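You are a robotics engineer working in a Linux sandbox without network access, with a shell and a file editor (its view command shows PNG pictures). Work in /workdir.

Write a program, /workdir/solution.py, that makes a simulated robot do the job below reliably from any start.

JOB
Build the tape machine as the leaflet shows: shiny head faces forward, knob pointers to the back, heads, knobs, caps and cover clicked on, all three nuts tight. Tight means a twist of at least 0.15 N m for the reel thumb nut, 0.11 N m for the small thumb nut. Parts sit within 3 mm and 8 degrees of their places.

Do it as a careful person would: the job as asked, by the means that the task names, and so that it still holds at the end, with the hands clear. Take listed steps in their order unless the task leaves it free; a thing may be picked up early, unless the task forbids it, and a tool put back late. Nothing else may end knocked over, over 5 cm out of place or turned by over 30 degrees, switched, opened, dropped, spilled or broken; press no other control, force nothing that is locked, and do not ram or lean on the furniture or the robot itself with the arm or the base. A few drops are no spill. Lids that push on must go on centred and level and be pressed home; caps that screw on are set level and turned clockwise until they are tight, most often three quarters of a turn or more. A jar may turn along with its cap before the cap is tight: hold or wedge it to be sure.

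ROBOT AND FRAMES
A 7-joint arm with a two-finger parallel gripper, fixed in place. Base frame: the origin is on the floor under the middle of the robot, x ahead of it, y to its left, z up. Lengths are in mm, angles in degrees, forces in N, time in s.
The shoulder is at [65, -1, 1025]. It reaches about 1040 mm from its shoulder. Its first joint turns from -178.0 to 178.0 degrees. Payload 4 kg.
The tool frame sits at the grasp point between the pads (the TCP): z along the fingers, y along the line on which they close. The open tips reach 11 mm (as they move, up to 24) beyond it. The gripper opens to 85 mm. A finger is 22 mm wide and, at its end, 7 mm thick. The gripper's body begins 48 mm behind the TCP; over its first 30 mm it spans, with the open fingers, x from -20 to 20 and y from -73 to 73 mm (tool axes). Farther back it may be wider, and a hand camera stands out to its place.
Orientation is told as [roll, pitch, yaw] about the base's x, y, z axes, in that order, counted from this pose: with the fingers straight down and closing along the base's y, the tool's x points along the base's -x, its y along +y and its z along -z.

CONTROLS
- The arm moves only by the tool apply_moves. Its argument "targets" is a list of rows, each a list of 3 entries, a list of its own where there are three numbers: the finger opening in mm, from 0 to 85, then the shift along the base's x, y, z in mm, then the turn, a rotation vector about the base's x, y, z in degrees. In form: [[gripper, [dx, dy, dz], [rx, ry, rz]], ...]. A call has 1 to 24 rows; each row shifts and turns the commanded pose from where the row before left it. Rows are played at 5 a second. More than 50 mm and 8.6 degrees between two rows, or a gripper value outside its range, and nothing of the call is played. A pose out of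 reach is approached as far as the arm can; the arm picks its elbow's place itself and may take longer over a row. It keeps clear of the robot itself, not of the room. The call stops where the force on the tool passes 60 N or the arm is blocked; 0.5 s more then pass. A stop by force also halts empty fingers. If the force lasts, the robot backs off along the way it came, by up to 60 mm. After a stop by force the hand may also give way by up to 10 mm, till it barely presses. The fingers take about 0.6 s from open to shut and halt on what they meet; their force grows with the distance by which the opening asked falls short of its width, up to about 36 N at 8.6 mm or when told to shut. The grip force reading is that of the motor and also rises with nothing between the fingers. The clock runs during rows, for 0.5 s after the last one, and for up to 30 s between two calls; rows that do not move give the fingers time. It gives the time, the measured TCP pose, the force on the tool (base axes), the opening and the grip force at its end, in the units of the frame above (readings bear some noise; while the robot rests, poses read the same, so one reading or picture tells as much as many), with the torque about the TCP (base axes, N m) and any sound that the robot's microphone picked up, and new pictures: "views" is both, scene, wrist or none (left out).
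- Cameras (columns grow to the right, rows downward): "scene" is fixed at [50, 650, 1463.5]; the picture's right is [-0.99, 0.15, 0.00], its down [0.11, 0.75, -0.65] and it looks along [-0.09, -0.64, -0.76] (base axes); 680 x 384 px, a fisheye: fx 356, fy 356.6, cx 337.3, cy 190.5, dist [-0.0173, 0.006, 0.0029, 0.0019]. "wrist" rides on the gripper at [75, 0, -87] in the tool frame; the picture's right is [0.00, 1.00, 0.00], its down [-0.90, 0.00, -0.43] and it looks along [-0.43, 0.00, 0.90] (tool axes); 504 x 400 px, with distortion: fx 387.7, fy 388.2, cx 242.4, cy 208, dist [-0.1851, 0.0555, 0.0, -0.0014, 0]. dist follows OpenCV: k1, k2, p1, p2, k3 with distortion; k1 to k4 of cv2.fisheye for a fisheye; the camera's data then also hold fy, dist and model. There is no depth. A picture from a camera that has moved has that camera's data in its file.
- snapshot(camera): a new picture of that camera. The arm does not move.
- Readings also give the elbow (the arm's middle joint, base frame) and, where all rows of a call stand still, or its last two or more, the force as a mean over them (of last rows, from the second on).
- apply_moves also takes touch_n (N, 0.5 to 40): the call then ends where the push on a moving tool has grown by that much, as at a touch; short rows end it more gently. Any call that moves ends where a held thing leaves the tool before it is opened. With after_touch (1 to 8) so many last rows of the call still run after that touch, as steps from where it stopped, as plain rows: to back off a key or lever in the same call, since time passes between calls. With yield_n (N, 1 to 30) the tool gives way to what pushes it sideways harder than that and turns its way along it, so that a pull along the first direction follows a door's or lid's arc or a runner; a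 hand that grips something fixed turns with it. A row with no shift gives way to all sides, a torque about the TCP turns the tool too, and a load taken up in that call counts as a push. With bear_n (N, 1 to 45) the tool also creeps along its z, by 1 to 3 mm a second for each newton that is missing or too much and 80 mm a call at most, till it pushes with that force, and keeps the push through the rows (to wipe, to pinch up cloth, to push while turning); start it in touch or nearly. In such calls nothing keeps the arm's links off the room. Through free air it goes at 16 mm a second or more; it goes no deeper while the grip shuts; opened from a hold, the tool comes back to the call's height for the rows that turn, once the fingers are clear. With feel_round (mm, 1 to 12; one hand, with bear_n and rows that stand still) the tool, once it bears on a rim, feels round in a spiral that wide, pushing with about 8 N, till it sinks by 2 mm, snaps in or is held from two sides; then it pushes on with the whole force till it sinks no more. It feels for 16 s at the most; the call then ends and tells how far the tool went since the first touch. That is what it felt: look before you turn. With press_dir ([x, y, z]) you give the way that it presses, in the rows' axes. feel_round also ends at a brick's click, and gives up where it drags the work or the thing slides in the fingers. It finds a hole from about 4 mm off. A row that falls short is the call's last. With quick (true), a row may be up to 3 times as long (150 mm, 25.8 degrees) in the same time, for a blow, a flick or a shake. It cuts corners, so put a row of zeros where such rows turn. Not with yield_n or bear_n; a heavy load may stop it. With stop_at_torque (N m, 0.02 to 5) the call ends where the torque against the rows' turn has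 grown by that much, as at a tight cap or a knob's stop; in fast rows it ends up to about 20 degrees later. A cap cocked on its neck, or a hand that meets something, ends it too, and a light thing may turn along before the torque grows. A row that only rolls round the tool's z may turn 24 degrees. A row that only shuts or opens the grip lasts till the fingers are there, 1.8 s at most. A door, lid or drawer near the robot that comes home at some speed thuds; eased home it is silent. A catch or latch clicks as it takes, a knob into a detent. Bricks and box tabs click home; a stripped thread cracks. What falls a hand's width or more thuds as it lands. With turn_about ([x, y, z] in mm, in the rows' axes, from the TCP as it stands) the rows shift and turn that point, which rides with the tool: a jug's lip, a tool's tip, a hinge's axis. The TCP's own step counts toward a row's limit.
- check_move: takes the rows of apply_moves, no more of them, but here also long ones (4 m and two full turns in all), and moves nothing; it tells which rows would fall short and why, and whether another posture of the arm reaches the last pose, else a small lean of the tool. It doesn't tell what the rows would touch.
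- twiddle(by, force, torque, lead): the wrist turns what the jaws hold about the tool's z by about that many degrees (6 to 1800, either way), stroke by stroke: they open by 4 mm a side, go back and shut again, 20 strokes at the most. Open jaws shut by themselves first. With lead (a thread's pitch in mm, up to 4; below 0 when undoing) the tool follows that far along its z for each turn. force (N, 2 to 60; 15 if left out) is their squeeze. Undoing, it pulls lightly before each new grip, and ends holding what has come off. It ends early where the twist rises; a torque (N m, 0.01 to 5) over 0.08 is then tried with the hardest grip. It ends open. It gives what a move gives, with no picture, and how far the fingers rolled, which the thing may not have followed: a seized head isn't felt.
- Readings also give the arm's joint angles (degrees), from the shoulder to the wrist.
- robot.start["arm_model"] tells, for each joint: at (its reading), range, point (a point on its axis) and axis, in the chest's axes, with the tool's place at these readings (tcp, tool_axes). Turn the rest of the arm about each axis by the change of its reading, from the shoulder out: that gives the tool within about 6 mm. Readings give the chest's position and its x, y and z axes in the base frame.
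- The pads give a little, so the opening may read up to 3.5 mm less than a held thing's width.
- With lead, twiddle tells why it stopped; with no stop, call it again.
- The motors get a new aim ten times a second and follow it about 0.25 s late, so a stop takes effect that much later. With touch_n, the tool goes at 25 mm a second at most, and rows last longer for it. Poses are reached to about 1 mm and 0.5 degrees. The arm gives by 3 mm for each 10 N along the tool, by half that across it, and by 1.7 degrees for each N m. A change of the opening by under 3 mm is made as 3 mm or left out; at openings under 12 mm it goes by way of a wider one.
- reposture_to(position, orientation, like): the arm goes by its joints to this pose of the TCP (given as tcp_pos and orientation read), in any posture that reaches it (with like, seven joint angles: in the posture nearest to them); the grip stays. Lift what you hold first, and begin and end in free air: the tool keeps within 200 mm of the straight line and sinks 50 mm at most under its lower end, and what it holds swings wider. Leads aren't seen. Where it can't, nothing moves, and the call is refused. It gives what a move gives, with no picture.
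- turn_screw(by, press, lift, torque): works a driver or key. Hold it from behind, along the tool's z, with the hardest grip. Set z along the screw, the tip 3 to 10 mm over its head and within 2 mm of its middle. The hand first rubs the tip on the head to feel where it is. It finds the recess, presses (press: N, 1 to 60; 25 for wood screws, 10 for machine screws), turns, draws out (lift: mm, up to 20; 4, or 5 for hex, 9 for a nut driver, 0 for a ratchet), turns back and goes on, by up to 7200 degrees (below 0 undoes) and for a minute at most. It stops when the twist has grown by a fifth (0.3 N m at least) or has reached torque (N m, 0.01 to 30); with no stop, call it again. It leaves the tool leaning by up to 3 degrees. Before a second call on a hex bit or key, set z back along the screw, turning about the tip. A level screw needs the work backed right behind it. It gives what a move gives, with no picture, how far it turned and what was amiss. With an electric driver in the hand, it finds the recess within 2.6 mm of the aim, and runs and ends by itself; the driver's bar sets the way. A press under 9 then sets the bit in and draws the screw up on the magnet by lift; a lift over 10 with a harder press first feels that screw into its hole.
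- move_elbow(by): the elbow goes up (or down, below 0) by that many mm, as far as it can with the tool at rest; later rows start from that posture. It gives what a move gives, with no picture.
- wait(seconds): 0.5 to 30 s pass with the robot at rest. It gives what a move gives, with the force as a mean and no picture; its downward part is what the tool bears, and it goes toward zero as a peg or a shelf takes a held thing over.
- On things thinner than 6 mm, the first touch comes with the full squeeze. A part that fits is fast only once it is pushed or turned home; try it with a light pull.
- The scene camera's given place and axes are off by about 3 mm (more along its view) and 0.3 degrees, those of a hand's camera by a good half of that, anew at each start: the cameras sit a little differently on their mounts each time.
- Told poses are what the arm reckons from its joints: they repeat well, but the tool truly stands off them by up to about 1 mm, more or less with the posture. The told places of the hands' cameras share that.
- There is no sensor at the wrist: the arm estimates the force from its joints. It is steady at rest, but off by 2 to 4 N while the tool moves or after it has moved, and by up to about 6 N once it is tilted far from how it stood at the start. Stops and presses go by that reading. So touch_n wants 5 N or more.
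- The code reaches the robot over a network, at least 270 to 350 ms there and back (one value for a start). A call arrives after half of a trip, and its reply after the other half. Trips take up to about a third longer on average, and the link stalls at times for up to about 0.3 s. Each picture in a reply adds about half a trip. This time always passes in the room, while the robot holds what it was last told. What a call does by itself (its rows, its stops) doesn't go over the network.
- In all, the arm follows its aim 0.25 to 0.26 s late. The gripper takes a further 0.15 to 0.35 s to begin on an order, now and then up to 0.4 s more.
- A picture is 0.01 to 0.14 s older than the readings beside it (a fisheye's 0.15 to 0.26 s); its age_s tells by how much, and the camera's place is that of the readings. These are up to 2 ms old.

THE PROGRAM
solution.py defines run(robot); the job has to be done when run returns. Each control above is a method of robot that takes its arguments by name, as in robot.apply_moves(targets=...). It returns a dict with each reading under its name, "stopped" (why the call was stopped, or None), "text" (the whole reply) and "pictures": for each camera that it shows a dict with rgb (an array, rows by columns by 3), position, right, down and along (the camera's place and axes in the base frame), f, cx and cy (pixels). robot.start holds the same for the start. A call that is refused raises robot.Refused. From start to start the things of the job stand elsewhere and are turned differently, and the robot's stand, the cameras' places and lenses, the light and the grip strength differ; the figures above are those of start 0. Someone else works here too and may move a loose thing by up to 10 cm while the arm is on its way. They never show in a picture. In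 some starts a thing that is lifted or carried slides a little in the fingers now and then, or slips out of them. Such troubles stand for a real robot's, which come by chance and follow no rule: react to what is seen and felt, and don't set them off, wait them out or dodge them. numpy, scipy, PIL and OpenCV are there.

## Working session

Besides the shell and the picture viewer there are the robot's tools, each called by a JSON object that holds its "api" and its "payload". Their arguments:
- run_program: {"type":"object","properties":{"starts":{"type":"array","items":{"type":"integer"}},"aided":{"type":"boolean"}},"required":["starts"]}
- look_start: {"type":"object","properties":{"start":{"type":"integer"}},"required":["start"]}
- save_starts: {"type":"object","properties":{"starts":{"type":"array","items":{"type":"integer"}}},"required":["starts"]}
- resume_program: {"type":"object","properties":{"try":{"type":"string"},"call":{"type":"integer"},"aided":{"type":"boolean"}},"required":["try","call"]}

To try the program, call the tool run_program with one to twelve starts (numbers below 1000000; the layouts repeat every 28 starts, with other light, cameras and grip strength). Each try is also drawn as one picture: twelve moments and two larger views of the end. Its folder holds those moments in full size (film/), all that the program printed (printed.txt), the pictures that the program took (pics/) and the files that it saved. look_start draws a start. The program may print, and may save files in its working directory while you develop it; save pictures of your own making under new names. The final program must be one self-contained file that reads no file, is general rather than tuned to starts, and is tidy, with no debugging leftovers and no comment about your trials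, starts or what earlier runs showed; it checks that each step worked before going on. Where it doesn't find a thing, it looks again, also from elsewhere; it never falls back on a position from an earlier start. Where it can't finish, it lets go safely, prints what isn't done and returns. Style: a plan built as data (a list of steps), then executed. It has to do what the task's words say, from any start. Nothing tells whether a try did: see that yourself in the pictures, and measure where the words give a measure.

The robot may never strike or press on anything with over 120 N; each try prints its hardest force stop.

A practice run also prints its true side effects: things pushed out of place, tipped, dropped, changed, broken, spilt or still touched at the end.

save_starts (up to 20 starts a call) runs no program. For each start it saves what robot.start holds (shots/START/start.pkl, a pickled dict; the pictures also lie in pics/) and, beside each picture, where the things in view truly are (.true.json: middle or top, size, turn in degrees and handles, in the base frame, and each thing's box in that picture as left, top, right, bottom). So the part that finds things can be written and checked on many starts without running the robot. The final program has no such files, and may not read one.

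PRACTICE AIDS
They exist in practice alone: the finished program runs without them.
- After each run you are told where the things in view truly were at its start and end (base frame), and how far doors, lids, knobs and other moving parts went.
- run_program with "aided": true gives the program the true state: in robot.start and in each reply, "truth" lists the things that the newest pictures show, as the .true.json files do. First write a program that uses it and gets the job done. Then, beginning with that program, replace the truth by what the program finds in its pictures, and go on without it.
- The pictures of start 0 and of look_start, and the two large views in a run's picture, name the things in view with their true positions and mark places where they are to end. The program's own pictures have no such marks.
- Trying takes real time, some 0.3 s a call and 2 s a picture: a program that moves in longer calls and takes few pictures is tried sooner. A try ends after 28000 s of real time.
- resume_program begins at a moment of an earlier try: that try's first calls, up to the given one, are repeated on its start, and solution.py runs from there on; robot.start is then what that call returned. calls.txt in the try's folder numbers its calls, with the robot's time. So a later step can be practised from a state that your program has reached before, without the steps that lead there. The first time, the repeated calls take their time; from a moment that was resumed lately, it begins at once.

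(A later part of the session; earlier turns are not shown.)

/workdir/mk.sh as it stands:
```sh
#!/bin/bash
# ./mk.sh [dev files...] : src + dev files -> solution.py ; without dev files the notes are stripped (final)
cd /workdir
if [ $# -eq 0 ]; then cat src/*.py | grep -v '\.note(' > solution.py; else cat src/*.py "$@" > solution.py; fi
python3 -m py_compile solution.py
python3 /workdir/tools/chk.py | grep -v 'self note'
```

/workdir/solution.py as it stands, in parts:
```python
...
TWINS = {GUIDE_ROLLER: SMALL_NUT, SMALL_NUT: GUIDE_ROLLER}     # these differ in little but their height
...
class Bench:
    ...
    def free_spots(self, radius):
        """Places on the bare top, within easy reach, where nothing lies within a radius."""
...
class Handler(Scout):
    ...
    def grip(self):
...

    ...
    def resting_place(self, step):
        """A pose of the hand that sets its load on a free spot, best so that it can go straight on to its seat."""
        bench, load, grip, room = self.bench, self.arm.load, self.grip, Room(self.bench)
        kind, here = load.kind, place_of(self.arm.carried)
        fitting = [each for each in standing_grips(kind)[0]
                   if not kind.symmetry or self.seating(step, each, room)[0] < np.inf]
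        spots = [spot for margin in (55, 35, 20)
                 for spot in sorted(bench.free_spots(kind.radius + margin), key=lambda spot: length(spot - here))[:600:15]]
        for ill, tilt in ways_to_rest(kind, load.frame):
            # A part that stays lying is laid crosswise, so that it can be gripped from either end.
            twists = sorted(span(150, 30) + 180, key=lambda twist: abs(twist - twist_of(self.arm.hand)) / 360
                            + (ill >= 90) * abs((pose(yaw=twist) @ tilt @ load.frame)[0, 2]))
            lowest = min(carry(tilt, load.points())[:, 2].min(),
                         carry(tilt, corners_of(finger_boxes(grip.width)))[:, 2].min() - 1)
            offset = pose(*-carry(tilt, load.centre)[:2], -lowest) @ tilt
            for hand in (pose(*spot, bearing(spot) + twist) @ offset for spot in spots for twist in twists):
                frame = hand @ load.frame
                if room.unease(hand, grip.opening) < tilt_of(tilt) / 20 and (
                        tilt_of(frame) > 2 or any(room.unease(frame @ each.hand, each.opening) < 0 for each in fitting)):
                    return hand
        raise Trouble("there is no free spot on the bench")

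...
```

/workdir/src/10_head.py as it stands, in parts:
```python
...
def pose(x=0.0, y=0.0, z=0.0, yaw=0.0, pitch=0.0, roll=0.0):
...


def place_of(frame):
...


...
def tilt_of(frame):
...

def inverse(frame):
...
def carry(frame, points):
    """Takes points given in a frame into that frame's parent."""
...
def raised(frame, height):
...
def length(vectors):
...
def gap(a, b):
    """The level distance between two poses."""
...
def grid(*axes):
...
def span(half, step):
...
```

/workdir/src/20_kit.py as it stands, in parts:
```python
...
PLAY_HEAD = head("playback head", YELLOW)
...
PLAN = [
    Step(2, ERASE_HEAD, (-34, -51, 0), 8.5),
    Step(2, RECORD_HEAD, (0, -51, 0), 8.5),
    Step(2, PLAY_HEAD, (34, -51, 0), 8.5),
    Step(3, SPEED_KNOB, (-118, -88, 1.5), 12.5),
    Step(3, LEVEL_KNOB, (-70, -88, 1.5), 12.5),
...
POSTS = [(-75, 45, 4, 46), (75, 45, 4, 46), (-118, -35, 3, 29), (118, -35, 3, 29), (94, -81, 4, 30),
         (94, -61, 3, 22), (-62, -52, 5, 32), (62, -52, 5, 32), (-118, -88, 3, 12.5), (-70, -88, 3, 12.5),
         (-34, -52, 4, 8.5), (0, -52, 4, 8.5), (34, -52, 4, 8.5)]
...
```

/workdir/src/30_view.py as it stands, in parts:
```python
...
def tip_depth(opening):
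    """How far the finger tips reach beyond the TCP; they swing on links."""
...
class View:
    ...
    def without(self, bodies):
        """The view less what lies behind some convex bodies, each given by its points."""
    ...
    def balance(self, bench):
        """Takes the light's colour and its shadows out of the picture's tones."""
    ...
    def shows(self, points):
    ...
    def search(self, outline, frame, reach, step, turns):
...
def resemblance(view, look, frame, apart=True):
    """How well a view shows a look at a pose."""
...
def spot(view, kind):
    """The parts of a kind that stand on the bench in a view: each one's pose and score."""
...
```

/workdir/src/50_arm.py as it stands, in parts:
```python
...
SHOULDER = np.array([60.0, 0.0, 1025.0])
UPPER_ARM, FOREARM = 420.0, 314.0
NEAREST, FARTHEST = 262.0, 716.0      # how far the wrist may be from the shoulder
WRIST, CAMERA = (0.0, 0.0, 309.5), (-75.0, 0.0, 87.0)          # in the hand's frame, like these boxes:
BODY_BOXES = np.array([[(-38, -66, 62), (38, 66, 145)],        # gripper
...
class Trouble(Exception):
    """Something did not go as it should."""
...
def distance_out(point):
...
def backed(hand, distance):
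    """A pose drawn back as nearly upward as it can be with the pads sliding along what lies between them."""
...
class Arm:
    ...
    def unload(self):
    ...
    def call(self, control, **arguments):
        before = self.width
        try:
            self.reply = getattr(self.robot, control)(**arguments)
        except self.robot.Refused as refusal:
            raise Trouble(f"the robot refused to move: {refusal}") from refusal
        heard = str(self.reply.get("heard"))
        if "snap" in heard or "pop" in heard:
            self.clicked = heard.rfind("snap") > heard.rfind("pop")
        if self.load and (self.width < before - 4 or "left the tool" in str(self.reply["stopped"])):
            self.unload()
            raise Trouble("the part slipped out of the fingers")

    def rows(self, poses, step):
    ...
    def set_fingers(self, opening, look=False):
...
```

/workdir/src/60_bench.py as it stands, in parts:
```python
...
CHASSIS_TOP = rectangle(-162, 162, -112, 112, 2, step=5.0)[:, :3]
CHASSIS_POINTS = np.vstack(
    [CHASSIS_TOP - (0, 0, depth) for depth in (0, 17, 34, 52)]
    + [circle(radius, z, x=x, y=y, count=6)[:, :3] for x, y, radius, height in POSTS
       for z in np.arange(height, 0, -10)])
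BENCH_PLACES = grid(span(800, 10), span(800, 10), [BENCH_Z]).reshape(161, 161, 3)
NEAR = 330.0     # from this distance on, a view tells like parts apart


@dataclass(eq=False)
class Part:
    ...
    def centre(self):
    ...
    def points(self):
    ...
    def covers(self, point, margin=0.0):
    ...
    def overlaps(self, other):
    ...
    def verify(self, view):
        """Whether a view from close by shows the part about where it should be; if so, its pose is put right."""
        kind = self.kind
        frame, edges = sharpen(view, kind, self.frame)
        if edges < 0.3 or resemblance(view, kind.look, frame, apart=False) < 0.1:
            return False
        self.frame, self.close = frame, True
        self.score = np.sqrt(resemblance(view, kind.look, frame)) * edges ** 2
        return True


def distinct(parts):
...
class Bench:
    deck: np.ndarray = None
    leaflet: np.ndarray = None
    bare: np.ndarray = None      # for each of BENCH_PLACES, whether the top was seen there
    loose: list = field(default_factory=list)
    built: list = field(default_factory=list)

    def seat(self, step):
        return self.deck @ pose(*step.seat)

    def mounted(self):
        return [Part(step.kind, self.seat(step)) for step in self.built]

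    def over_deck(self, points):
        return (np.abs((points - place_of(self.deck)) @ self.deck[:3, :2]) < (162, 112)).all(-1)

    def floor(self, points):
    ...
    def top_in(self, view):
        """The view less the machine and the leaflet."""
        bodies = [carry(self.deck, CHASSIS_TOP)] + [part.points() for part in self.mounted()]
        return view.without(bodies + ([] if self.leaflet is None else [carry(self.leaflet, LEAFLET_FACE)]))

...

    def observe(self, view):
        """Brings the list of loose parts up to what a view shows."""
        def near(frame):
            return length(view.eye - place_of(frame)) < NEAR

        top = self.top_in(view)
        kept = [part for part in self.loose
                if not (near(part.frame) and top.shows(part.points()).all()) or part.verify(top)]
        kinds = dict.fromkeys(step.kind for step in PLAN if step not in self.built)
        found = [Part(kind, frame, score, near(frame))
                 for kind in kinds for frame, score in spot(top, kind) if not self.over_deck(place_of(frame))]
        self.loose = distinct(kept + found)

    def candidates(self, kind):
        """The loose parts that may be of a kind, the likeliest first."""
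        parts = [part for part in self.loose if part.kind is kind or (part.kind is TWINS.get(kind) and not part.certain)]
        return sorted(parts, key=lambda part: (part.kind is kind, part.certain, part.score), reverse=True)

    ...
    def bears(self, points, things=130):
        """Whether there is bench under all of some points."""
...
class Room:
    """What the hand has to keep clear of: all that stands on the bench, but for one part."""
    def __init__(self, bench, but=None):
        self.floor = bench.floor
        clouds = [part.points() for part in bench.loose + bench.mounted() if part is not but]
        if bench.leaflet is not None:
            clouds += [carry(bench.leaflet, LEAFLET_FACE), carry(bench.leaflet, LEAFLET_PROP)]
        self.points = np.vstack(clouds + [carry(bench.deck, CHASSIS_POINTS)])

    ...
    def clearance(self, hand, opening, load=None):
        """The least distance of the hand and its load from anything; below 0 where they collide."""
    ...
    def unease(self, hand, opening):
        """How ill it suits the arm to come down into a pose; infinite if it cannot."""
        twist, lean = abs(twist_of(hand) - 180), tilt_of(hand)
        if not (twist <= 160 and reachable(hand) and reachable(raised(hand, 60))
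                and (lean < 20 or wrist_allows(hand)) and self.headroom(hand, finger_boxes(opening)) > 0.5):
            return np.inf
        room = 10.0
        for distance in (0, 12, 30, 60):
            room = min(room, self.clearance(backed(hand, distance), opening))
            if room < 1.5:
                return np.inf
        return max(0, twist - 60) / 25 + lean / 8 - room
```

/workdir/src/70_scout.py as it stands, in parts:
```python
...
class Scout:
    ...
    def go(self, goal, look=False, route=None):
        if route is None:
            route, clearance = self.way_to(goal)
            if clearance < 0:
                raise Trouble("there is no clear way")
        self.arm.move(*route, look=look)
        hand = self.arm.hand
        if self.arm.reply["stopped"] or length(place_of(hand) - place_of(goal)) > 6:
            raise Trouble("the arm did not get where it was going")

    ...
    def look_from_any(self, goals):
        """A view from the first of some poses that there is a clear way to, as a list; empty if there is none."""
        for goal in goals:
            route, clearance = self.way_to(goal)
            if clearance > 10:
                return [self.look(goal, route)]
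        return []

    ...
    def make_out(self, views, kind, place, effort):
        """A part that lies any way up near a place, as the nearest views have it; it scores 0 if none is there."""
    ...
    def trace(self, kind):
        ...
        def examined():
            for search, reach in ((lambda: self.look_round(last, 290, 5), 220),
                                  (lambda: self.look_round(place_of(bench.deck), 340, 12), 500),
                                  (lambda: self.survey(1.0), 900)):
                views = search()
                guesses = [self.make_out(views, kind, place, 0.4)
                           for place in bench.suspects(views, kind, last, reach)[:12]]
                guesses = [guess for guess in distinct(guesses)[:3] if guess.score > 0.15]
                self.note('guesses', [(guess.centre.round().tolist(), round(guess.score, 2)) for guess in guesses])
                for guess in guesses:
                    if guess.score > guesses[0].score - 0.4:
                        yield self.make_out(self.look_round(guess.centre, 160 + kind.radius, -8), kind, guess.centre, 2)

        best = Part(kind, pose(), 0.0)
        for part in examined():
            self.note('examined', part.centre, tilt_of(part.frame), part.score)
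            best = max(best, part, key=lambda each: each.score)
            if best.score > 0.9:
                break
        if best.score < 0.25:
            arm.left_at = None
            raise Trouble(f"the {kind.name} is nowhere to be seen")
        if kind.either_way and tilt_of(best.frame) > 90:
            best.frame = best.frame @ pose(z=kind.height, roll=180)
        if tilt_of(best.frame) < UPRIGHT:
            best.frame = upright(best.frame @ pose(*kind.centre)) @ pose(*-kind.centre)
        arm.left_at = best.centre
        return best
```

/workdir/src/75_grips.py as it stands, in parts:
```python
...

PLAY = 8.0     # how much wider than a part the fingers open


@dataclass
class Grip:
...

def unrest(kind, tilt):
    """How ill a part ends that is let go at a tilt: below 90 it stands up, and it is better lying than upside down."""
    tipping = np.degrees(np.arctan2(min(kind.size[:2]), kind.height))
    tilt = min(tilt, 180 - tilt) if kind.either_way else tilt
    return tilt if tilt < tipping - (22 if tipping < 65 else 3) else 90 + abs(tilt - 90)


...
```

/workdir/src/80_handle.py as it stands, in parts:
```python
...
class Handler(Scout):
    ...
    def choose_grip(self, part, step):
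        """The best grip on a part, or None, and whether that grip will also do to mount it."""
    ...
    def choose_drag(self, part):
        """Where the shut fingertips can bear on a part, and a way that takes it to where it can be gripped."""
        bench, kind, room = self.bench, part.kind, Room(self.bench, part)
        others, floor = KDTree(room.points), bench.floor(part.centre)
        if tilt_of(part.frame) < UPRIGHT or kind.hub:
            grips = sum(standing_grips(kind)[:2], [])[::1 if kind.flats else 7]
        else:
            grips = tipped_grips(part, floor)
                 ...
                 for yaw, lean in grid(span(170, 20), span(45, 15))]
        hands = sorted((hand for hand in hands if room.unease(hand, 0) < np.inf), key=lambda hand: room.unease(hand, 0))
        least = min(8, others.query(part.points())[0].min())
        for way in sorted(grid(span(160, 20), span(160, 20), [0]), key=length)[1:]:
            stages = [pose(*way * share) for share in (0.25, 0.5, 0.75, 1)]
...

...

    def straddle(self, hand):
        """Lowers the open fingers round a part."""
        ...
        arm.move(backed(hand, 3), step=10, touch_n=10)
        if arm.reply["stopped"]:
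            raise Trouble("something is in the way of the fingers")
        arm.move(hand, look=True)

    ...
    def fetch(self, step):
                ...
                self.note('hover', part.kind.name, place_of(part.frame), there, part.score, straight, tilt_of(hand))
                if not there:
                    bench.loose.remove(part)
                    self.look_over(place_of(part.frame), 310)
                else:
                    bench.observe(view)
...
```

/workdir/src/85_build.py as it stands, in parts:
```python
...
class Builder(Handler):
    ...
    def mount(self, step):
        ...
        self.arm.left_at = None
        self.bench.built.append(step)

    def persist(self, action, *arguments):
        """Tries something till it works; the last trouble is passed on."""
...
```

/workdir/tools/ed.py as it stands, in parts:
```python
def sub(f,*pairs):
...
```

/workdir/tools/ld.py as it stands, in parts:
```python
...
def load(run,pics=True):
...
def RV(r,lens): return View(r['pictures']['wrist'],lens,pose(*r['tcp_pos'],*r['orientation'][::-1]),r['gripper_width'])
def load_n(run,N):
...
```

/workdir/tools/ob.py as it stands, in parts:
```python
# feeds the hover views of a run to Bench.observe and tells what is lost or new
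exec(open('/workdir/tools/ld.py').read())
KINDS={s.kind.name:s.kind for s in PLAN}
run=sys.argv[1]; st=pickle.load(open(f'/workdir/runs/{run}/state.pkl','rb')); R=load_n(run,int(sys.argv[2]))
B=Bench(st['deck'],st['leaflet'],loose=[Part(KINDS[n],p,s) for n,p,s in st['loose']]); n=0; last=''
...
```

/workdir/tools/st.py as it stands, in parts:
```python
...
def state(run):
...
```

```bash
cd /workdir; cp -r src src_024; cat tools/ed.py; python3 - <<'E'
exec(open('/workdir/tools/ed.py').read())
sub('50','''            self.unload()
            raise Trouble("the part slipped out of the fingers")''','''            self.unload()
            self.set_fingers(before + PLAY)
            raise Trouble("the part slipped out of the fingers")''',
'''UPPER_ARM, FOREARM = 420.0, 314.0
''','''UPPER_ARM, FOREARM = 420.0, 314.0
PLAY = 8.0                            # how much wider than a part the fingers open
''')
sub('75','''PLAY = 8.0     # how much wider than a part the fingers open


''','')
sub('60','''        if edges < 0.3 or resemblance(view, kind.look, frame, apart=False) < 0.1:
            return False
        self.frame, self.close = frame, True
        self.score = np.sqrt(resemblance(view, kind.look, frame)) * edges ** 2
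        return True
''','''        plain = edges > 0.55 and gap(frame, self.frame) < 2      # then a sheen may hide its colour
        if not (plain or edges > 0.3 and resemblance(view, kind.look, frame, apart=False) > 0.1):
            return False
        self.frame, self.close = frame, True
        self.score = np.sqrt(resemblance(view, kind.look, frame)) * edges ** 2
        return True
''',
'''    built: list = field(default_factory=list)
''','''    built: list = field(default_factory=list)
    snags: list = field(default_factory=list)    # where the fingertips were in the grips that failed in this step
''',
'''        bodies = [carry(self.deck, CHASSIS_TOP)] + [part.points() for part in self.mounted()]
''','''        bodies = [carry(self.deck, grid(span(162, 9), span(112, 8), [2]))] + [part.points() for part in self.mounted()]
''',
('''    def observe(self, view):''','''    def candidates'''),'''    def weed(self, view):
        """Strikes off the loose parts that a view from close by does not show in their places."""
        top = self.top_in(view)
        self.loose = [part for part in self.loose
                      if not (is_near(view, part.frame) and top.shows(part.points()).all()) or part.verify(top)]

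    def observe(self, view):
        """Brings the list of loose parts up to what a view shows."""
        self.weed(view)
        top, kinds = self.top_in(view), dict.fromkeys(step.kind for step in PLAN if step not in self.built)
        found = [Part(kind, frame, score, is_near(view, frame))
                 for kind in kinds for frame, score in spot(top, kind) if not self.over_deck(place_of(frame))]
        self.loose = distinct(self.loose + found)

''',
'''NEAR = 330.0     # from this distance on, a view tells like parts apart

''','''

def is_near(view, frame):
    """Whether a view is from close enough to tell like parts apart."""
    return length(view.eye - place_of(frame)) < 330

''',
'''np.vstack(clouds + [carry(bench.deck, CHASSIS_POINTS)])''','''np.vstack(clouds + bench.snags + [carry(bench.deck, CHASSIS_POINTS)])''',
'''        for distance in (0, 12, 30, 60):
            room = min(room, self.clearance(backed(hand, distance), opening))
''','''        for distance, width in ((0, opening), (12, opening), (30, opening), (60, opening), (0, max(0, opening - PLAY))):
            room = min(room, self.clearance(backed(hand, distance), width))
''')
sub('70','''place_of(goal)) > 6:''','''place_of(goal)) > 20:''',
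'''        for goal in goals:
            route, clearance''','''        for goal in filter(reachable, goals):
            route, clearance''',
'''                views = search()
                guesses =''','''                views = search()
                for view in views:
                    bench.weed(view)
                guesses =''',
'''best.score < 0.25:''','''best.score < 0.4:''',
'''        arm.left_at = best.centre
        return best''','''        bench.observe(self.view().without([best.points()]))
        bench.loose = [part for part in bench.loose if not part.overlaps(best) or part.kind.radius > kind.radius + 8]
        arm.left_at = best.centre
        return best''')
sub('80','''        least = min(8, others.query(part.points())[0].min())
        for way in sorted(grid(span(160, 20), span(160, 20), [0]), key=length)[1:]:''','''        least = min(8, others.query(part.points())[0].min() - 2)
        for way in sorted(grid(span(160, 20), span(160, 20), [0]) @ bench.deck[:3, :3].T, key=length)[1:]:''',
'''    def straddle(self, hand):''','''    def bar(self, hand):
        """Keeps the fingers from where they would be in a grip that has failed, so that the next try differs."""
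        width = self.arm.opening
        self.bench.snags.append(carry(hand, grid([0], [-width / 2 - 4, width / 2 + 4], [2 - tip_depth(width)])))

    def straddle(self, hand):''',
'''        if arm.reply["stopped"]:
            raise Trouble("something is in''','''        if arm.reply["stopped"]:
            self.bar(hand)
            raise Trouble("something is in''',
'''                if not there:
                    bench.loose.remove(part)
''','''                if not there:
                    bench.loose.remove(part)
                    self.bar(hand)
''')
sub('85','''        self.bench.built.append(step)
''','''        self.bench.built.append(step)
        self.bench.snags.clear()
''')
E
./mk.sh; cat > /tmp/a.py <<'E'
exec(open('/workdir/tools/ld.py').read())
import time
run='024_start504029'
o=load_n(run,166); S=pickle.load(open(f'/workdir/runs/{run}/state.pkl','rb'))
K={s.kind.name:s.kind for s in PLAN}
class R: start=o[164][3]
b=Builder(R); b.note=lambda *a:None
b.bench=B=Bench(S['deck'],S['leaflet'],S['bare'],[Part(K[n],f,s) for n,f,s in S['loose'] if 'head' not in n or 'cover' in n]); B.built=PLAN[:2]
V=[RV(o[n][3],S['lens']).balance(S['tone']) for n in (161,162,163,164)]
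p=b.make_out(V,PLAY_HEAD,np.array([347,576,750.]),2); print(p.centre,p.score,tilt_of(p.frame),carry(inverse(B.deck),p.centre))
pickle.dump(p.frame,open('/tmp/pf.pkl','wb'))
t=time.time(); print(b.choose_grip(p,PLAN[2]),time.time()-t)
t=time.time()
try: print(b.choose_drag(p))
except Trouble as e: print(e)
print(time.time()-t)
room=Room(B,p); part=p; kind=p.kind
top = (*part.centre[:2], max(part.points()[:, 2].max(), part.centre[2] + kind.height / 2 * part.frame[2, 2]))
hands = [pose(*top, yaw) @ pose(pitch=lean) @ pose(-11 * np.sign(lean), 0, tip_depth(0)) for yaw, lean in grid(span(170, 20), span(45, 15))]
print(sum(room.unease(h,0)<np.inf for h in hands))
E
python3 /tmp/a.py
```

```text
def sub(f,*pairs):
    import glob
    p=glob.glob(f'/workdir/src/{f}*.py')[0]; s=open(p).read()
    for a,b in zip(pairs[::2],pairs[1::2]):
        if isinstance(a,tuple):
            i=s.index(a[0]); j=s.index(a[1],i+1) if a[1] else len(s); s=s[:i]+b+s[j:]
        else:
            assert s.count(a)==1,(s.count(a),a); s=s.replace(a,b)
    open(p,'w').write(s)
[347.   575.63 750.41] 1.6682466805962506 178.3198336200579 [175.83 -11.24 -47.74]
(None, False) 0.1392650604248047
there is no room to grip the playback head
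0.4129679203033447
0
```

```bash
cd /workdir; head -50 tools/gg.py; ls tools dev
```

```text
exec(open('/workdir/tools/pk.py').read())
def pairs(run):
    R=load(run); st=pickle.load(open(f'/workdir/runs/{run}/state.pkl','rb')); n=0; o=[]; base=None
    for l in open(f'/workdir/runs/{run}/calls.log'):
        if l.startswith('## step'): kind=[s.kind for s in PLAN if str(s)==l[3:].strip()][0]
        elif l.startswith('## closed'): base=n
        elif l.startswith('## gauge') and n!=base and base: o.append((kind,base,n,l[9:].strip())); base=None
        elif l[0]!='#': n=int(l.split()[0])
    return R,st,o
if __name__=='__main__':
    R,st,o=pairs(sys.argv[1]); ims=[]
    for k,a,b,l in o:
        v=np.array(l[1:l.index(']')].split(),float)
        if length(v)>float(sys.argv[2]):
            for n in(a,b):
                im=centre(R[n][3],(150,190,330,370),300); cv2.putText(im,f'{n} {k.name[:9]} {v[:2]}',(2,12),0,.45,(0,255,255),1)
                for y in range(0,300,30): cv2.line(im,(0,y),(8,y),(0,255,255))
                ims.append(im)
            A,B=ims[-2:]; ims.append(np.dstack([cv2.cvtColor(x,6) for x in(A,B,A)]))
    cv2.imwrite('/workdir/v/a.png',mont(ims,6))
dev:
base.py
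cal008.pkl
cal11.pkl
e1.py
e10.py
e11.py
e2.py
e3.py
e4.py
e5.py
e6.py
e7.py
e8.py
e9.py
m11.npy
rec.py
state.pkl

tools:
bl.py
cam.py
chk.py
dat.py
dr.py
ed.py
geo1.py
geo2.py
geo3.py
gg.py
ih.py
lay.py
ld.py
lg.py
mon.sh
mont.py
nt.sh
o1.py
o2.py
ob.py
pk.py
prep.py
q.py
rp.py
sd.py
seg.sh
sp.py
st.py
stats.py
sv.py
t1.py
t2.py
v1.py
```

```bash
cd /workdir; cat > tools/mc.py <<'E'
exec(open('/workdir/tools/ld.py').read())
import time,collections
K={s.kind.name:s.kind for s in PLAN}
rng=np.random.default_rng(int(sys.argv[1])); N=int(sys.argv[2])
runs=sorted(glob.glob('/workdir/runs/024*/state.pkl'))
class R: start=load_n('024_start504029',2)[0][3]
res=collections.Counter(); T=collections.defaultdict(list)
for it in range(N):
    S=pickle.load(open(runs[rng.integers(len(runs))],'rb')); i=rng.integers(18); step=PLAN[i]; k=step.kind
    b=Builder(R); b.note=lambda *a:None
    need=[s.kind for s in PLAN[i+1:]]; loose=[]
    for n,f,s in S['loose']:
        if K[n] in need: need.remove(K[n]); loose.append(Part(K[n],f,s))
    b.bench=B=Bench(S['deck'],S['leaflet'],S['bare'],loose); B.built=PLAN[:i]
    room=Room(B); tree=KDTree(room.points)
    where=rng.choice(['wall','deck','part']) if loose else 'wall'
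    for tr in range(3000):
        tilt=rng.choice([0,90,180]) if k.radius<20 else 0
        rot=pose(yaw=rng.uniform(0,360))@pose(roll=tilt)@pose(yaw=90*rng.integers(4))
        if where=='part':
            q=loose[rng.integers(len(loose))]; c=q.centre+np.r_[rng.uniform(-1,1,2)*(q.kind.radius+k.radius+10),0]
        else: c=carry(B.deck,np.r_[rng.uniform(-1,1,2)*(172+k.radius,122+k.radius),0])
        if bool(B.over_deck(c))!=(where=='deck'): continue
        f=pose(*c[:2],0)@rot@pose(*-k.centre); p=Part(k,f); p.frame=raised(f,B.floor(c)-p.points()[:,2].min())
        P=p.points()
        if where!='deck' and (B.over_deck(P).any() or not B.bears(P)): continue
        if where=='deck' and not B.over_deck(P).all(): continue
        if any(o.covers(x) for o in loose+B.mounted() for x in [p.centre]) or any(p.covers(x) and tilt!=90 for x in carry(B.deck,np.array(POSTS)[:,:3]*(1,1,0))): continue
        d=tree.query(P)[0].min()
        if 1.5<d<5 and KDTree(room.points[:,:2]).query(p.centre[:2])[0]>min(k.size[:2])/2-1: break
    else: continue
    t=time.time(); g,_=b.choose_grip(p,step); r='grip'
    if not g:
        try: b.choose_drag(p); r='drag'
        except Trouble: r='none'; print('none',k.name,where,tilt,carry(inverse(B.deck),p.centre).round(),round(distance_out(p.centre)))
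    res[where,r]+=1; T[r].append(time.time()-t)
print(sorted(res.items())); print({k:(round(np.mean(v),1),round(max(v),1)) for k,v in T.items()})
E
(timeout 500 python3 tools/mc.py 1 150 > /tmp/m1 &  timeout 500 python3 tools/mc.py 2 150 > /tmp/m2; wait); cat /tmp/m1 /tmp/m2 | sed 's/np.str_//g'
```

```text
none erase head wall 90 [ 80. 126. -49.] 635
none roller cap wall 0 [175.  26. -52.] 608
none small thumb nut wall 180 [-149.  127.  -51.] 471
none guide roller wall 0 [-92. 125. -49.] 635
none roller cap wall 0 [-174.   14.  -52.] 617
none small thumb nut wall 0 [   9. -125.  -51.] 381
none guide roller wall 90 [ 147. -126.  -47.] 409
none erase head wall 180 [176. -12. -48.] 520
none reel thumb nut wall 180 [  60. -129.  -51.] 386
none level knob wall 180 [  30. -127.  -49.] 380
none reel thumb nut wall 180 [178.  51. -51.] 573
none guide roller wall 90 [-144.  128.  -47.] 261
none guide roller wall 90 [176. -42. -46.] 492
none roller cap wall 90 [176. -44. -49.] 489
none rubber pinch roller wall 180 [-131.  128.  -49.] 462
none erase head wall 180 [ 154. -126.  -48.] 379
none level knob wall 90 [-156.  125.  -47.] 678
none erase head wall 180 [-174.   29.  -48.] 630
none guide roller wall 90 [177.  64. -47.] 600
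none playback head wall 180 [ 129. -128.  -48.] 392
none roller cap wall 0 [-119. -123.  -52.] 477
none reel thumb nut wall 180 [-176.  -92.  -51.] 578
[((('deck'), 'drag'), 10), ((('deck'), 'grip'), 31), ((('part'), 'drag'), 9), ((('part'), 'grip'), 34), (('wall', 'drag'), 4), ((('wall'), 'grip'), 36), ((('wall'), 'none'), 22)]
{'grip': (np.float64(0.3), 2.9), 'drag': (np.float64(0.8), 2.0), 'none': (np.float64(1.8), 3.6)}
none guide roller wall 90 [-104. -128.  -47.] 429
none guide roller wall 180 [-178.  105.  -49.] 698
none roller cap wall 0 [  55. -126.  -52.] 377
none level knob wall 180 [-103.  124.  -49.] 648
none reel thumb nut wall 90 [-87. 126. -45.] 519
none small thumb nut wall 90 [-175.  -42.  -47.] 574
none reel thumb nut wall 180 [177. -89. -51.] 372
none record head wall 180 [-44. 123. -48.] 329
none roller cap wall 90 [-174.   70.  -49.] 668
none speed knob wall 90 [-45. 126. -47.] 287
none level knob wall 0 [  80. -124.  -49.] 390
none erase head wall 180 [174. -97. -48.] 379
none level knob wall 180 [-174.  -51.  -49.] 540
none reel thumb nut wall 0 [ 106. -125.  -50.] 337
none speed knob wall 180 [ 153. -125.  -49.] 671
none reel thumb nut wall 180 [-177.   24.  -51.] 476
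none guide roller wall 90 [ 133. -129.  -47.] 744
none record head wall 0 [-159. -125.  -48.] 707
none erase head wall 90 [-173.   88.  -49.] 681
none roller cap wall 0 [-173.   16.  -52.] 582
none playback head wall 180 [176. -17. -48.] 522
none playback head wall 0 [ 79. 127. -48.] 625
[((('deck'), 'drag'), 6), ((('deck'), 'grip'), 40), ((('part'), 'drag'), 7), ((('part'), 'grip'), 31), (('wall', 'drag'), 7), ((('wall'), 'grip'), 32), ((('wall'), 'none'), 22)]
{'grip': (np.float64(0.3), 2.7), 'none': (np.float64(2.2), 9.4), 'drag': (np.float64(0.8), 2.9)}
```

```bash
cd /workdir; python3 - <<'E'
exec(open('/workdir/tools/ed.py').read())
sub('80',('''        top = (*part.centre[:2]''','''        least = min('''),'''        hands = [(room.unease(hand, 0) + off, hand) for off in (0, 3, 6) for hand in pressing_poses(part, off)]
        hands = [hand for cost, hand in sorted(hands, key=lambda each: each[0]) if cost < np.inf]
''')
sub('75','''def unrest(''','''def pressing_poses(part, off):
    """The poses in which the shut fingertips bear on a part's top, if leaned then with an edge, so far off its middle."""
    top = max(part.points()[:, 2].max(), part.centre[2] + part.kind.height / 2 * part.frame[2, 2])
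    tilts = np.vstack([grid(span(60, 15), [0]), grid([0], [-45, -30, -15, 15, 30, 45])])
    return [pose(*part.centre[:2], top, yaw) @ pose(off * np.sign(lean), -off * np.sign(roll), pitch=lean, roll=roll)
            @ pose(-11 * np.sign(lean), 7.5 * np.sign(roll), tip_depth(0))
            for yaw in span(165, 15) for lean, roll in tilts]


def unrest(''')
E
(timeout 500 python3 tools/mc.py 1 150 > /tmp/m1 &  timeout 500 python3 tools/mc.py 2 150 > /tmp/m2; wait); cat /tmp/m1 /tmp/m2 | sed 's/np.str_//g'
```

```text
none erase head wall 90 [ 80. 126. -49.] 635
none level knob wall 90 [-156.  125.  -47.] 678
[((('deck'), 'drag'), 10), ((('deck'), 'grip'), 31), ((('part'), 'drag'), 9), ((('part'), 'grip'), 34), (('wall', 'drag'), 24), ((('wall'), 'grip'), 36), ((('wall'), 'none'), 2)]
{'grip': (np.float64(0.3), 2.6), 'drag': (np.float64(1.8), 7.3), 'none': (np.float64(1.9), 2.2)}
none level knob wall 180 [-103.  124.  -49.] 648
none speed knob wall 180 [ 153. -125.  -49.] 671
none guide roller wall 90 [ 133. -129.  -47.] 744
none record head wall 0 [-159. -125.  -48.] 707
none playback head wall 0 [ 79. 127. -48.] 625
[((('deck'), 'drag'), 6), ((('deck'), 'grip'), 40), ((('part'), 'drag'), 7), ((('part'), 'grip'), 31), ((('wall'), 'drag'), 24), ((('wall'), 'grip'), 32), ((('wall'), 'none'), 5)]
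{'grip': (np.float64(0.4), 3.1), 'drag': (np.float64(1.6), 5.1), 'none': (np.float64(3.1), 6.6)}
```

```bash
cd /workdir; sed -n 100,106p runs/024_start504026/calls.txt; ls runs/024_start504026/pics | head -5; du -sh runs; df -h /workdir | tail -1; ./mk.sh; python3 tools/chk.py u; awk 'length>120' solution.py
```

```text
100 362.3 s apply_moves
101 363.3 s apply_moves
102 365.6 s apply_moves
103 367.8 s apply_moves
104 370.4 s apply_moves
105 371.8 s apply_moves
106 373.9 s apply_moves
000_scene.json
000_scene.png
000_wrist.json
000_wrist.png
004_wrist.json
3.0G	runs
/dev/vda        252G  4.6G   77G   6% /
unused: ['CHASSIS_TOP', 'YELLOWER', 'climb', 'errors', 'examined', 'free', 'grips', 'is_on', 'judge', 'mounting', 'polar', 'righting', 'run', 'searches', 'shown', 'taking', 'unpack']
        parts = [part for part in self.loose if part.kind is kind or (part.kind is TWINS.get(kind) and not part.certain)]
    """The poses in which the shut fingertips bear on a part's top, if leaned then with an edge, so far off its middle."""
                 for spot in sorted(bench.free_spots(kind.radius + margin), key=lambda spot: length(spot - here))[:600:15]]
                        tilt_of(frame) > 2 or any(room.unease(frame @ each.hand, each.opening) < 0 for each in fitting)):
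```

```bash
cd /workdir; rm -rf runs/0[01]*/pics runs/02*/pics; du -sh runs; python3 - <<'E'
exec(open('/workdir/tools/ed.py').read())
sub('60','''        parts = [part for part in self.loose if part.kind is kind or (part.kind is TWINS.get(kind) and not part.certain)]
''','''        parts = [part for part in self.loose
                 if part.kind is kind or (part.kind is TWINS.get(kind) and not part.certain)]
''')
sub('75','''"""The poses in which the shut fingertips bear on a part's top, if leaned then with an edge, so far off its middle."""''','''"""The poses in which the shut fingertips bear on a part; leaned, they do so with an edge, off its middle."""''')
sub('80',('''        spots = [spot for margin''','''        for ill, tilt'''),'''        spots = [sorted(bench.free_spots(kind.radius + margin), key=lambda spot: length(spot - here))[:600:15]
                 for margin in (55, 35, 20)]
''','for spot in spots for twist in twists','for spot in sum(spots, []) for twist in twists',
'''                if room.unease(hand, grip.opening) < tilt_of(tilt) / 20 and (
                        tilt_of(frame) > 2 or any(room.unease(frame @ each.hand, each.opening) < 0 for each in fitting)):
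                    return hand''','''                handy = (room.unease(frame @ each.hand, each.opening) < 0 for each in fitting)
                if room.unease(hand, grip.opening) < tilt_of(tilt) / 20 and (tilt_of(frame) > 2 or any(handy)):
                    return hand''')
E
./mk.sh; awk 'length>120' solution.py; grep -c note solution.py
```

```text
1.2G	runs
1
```

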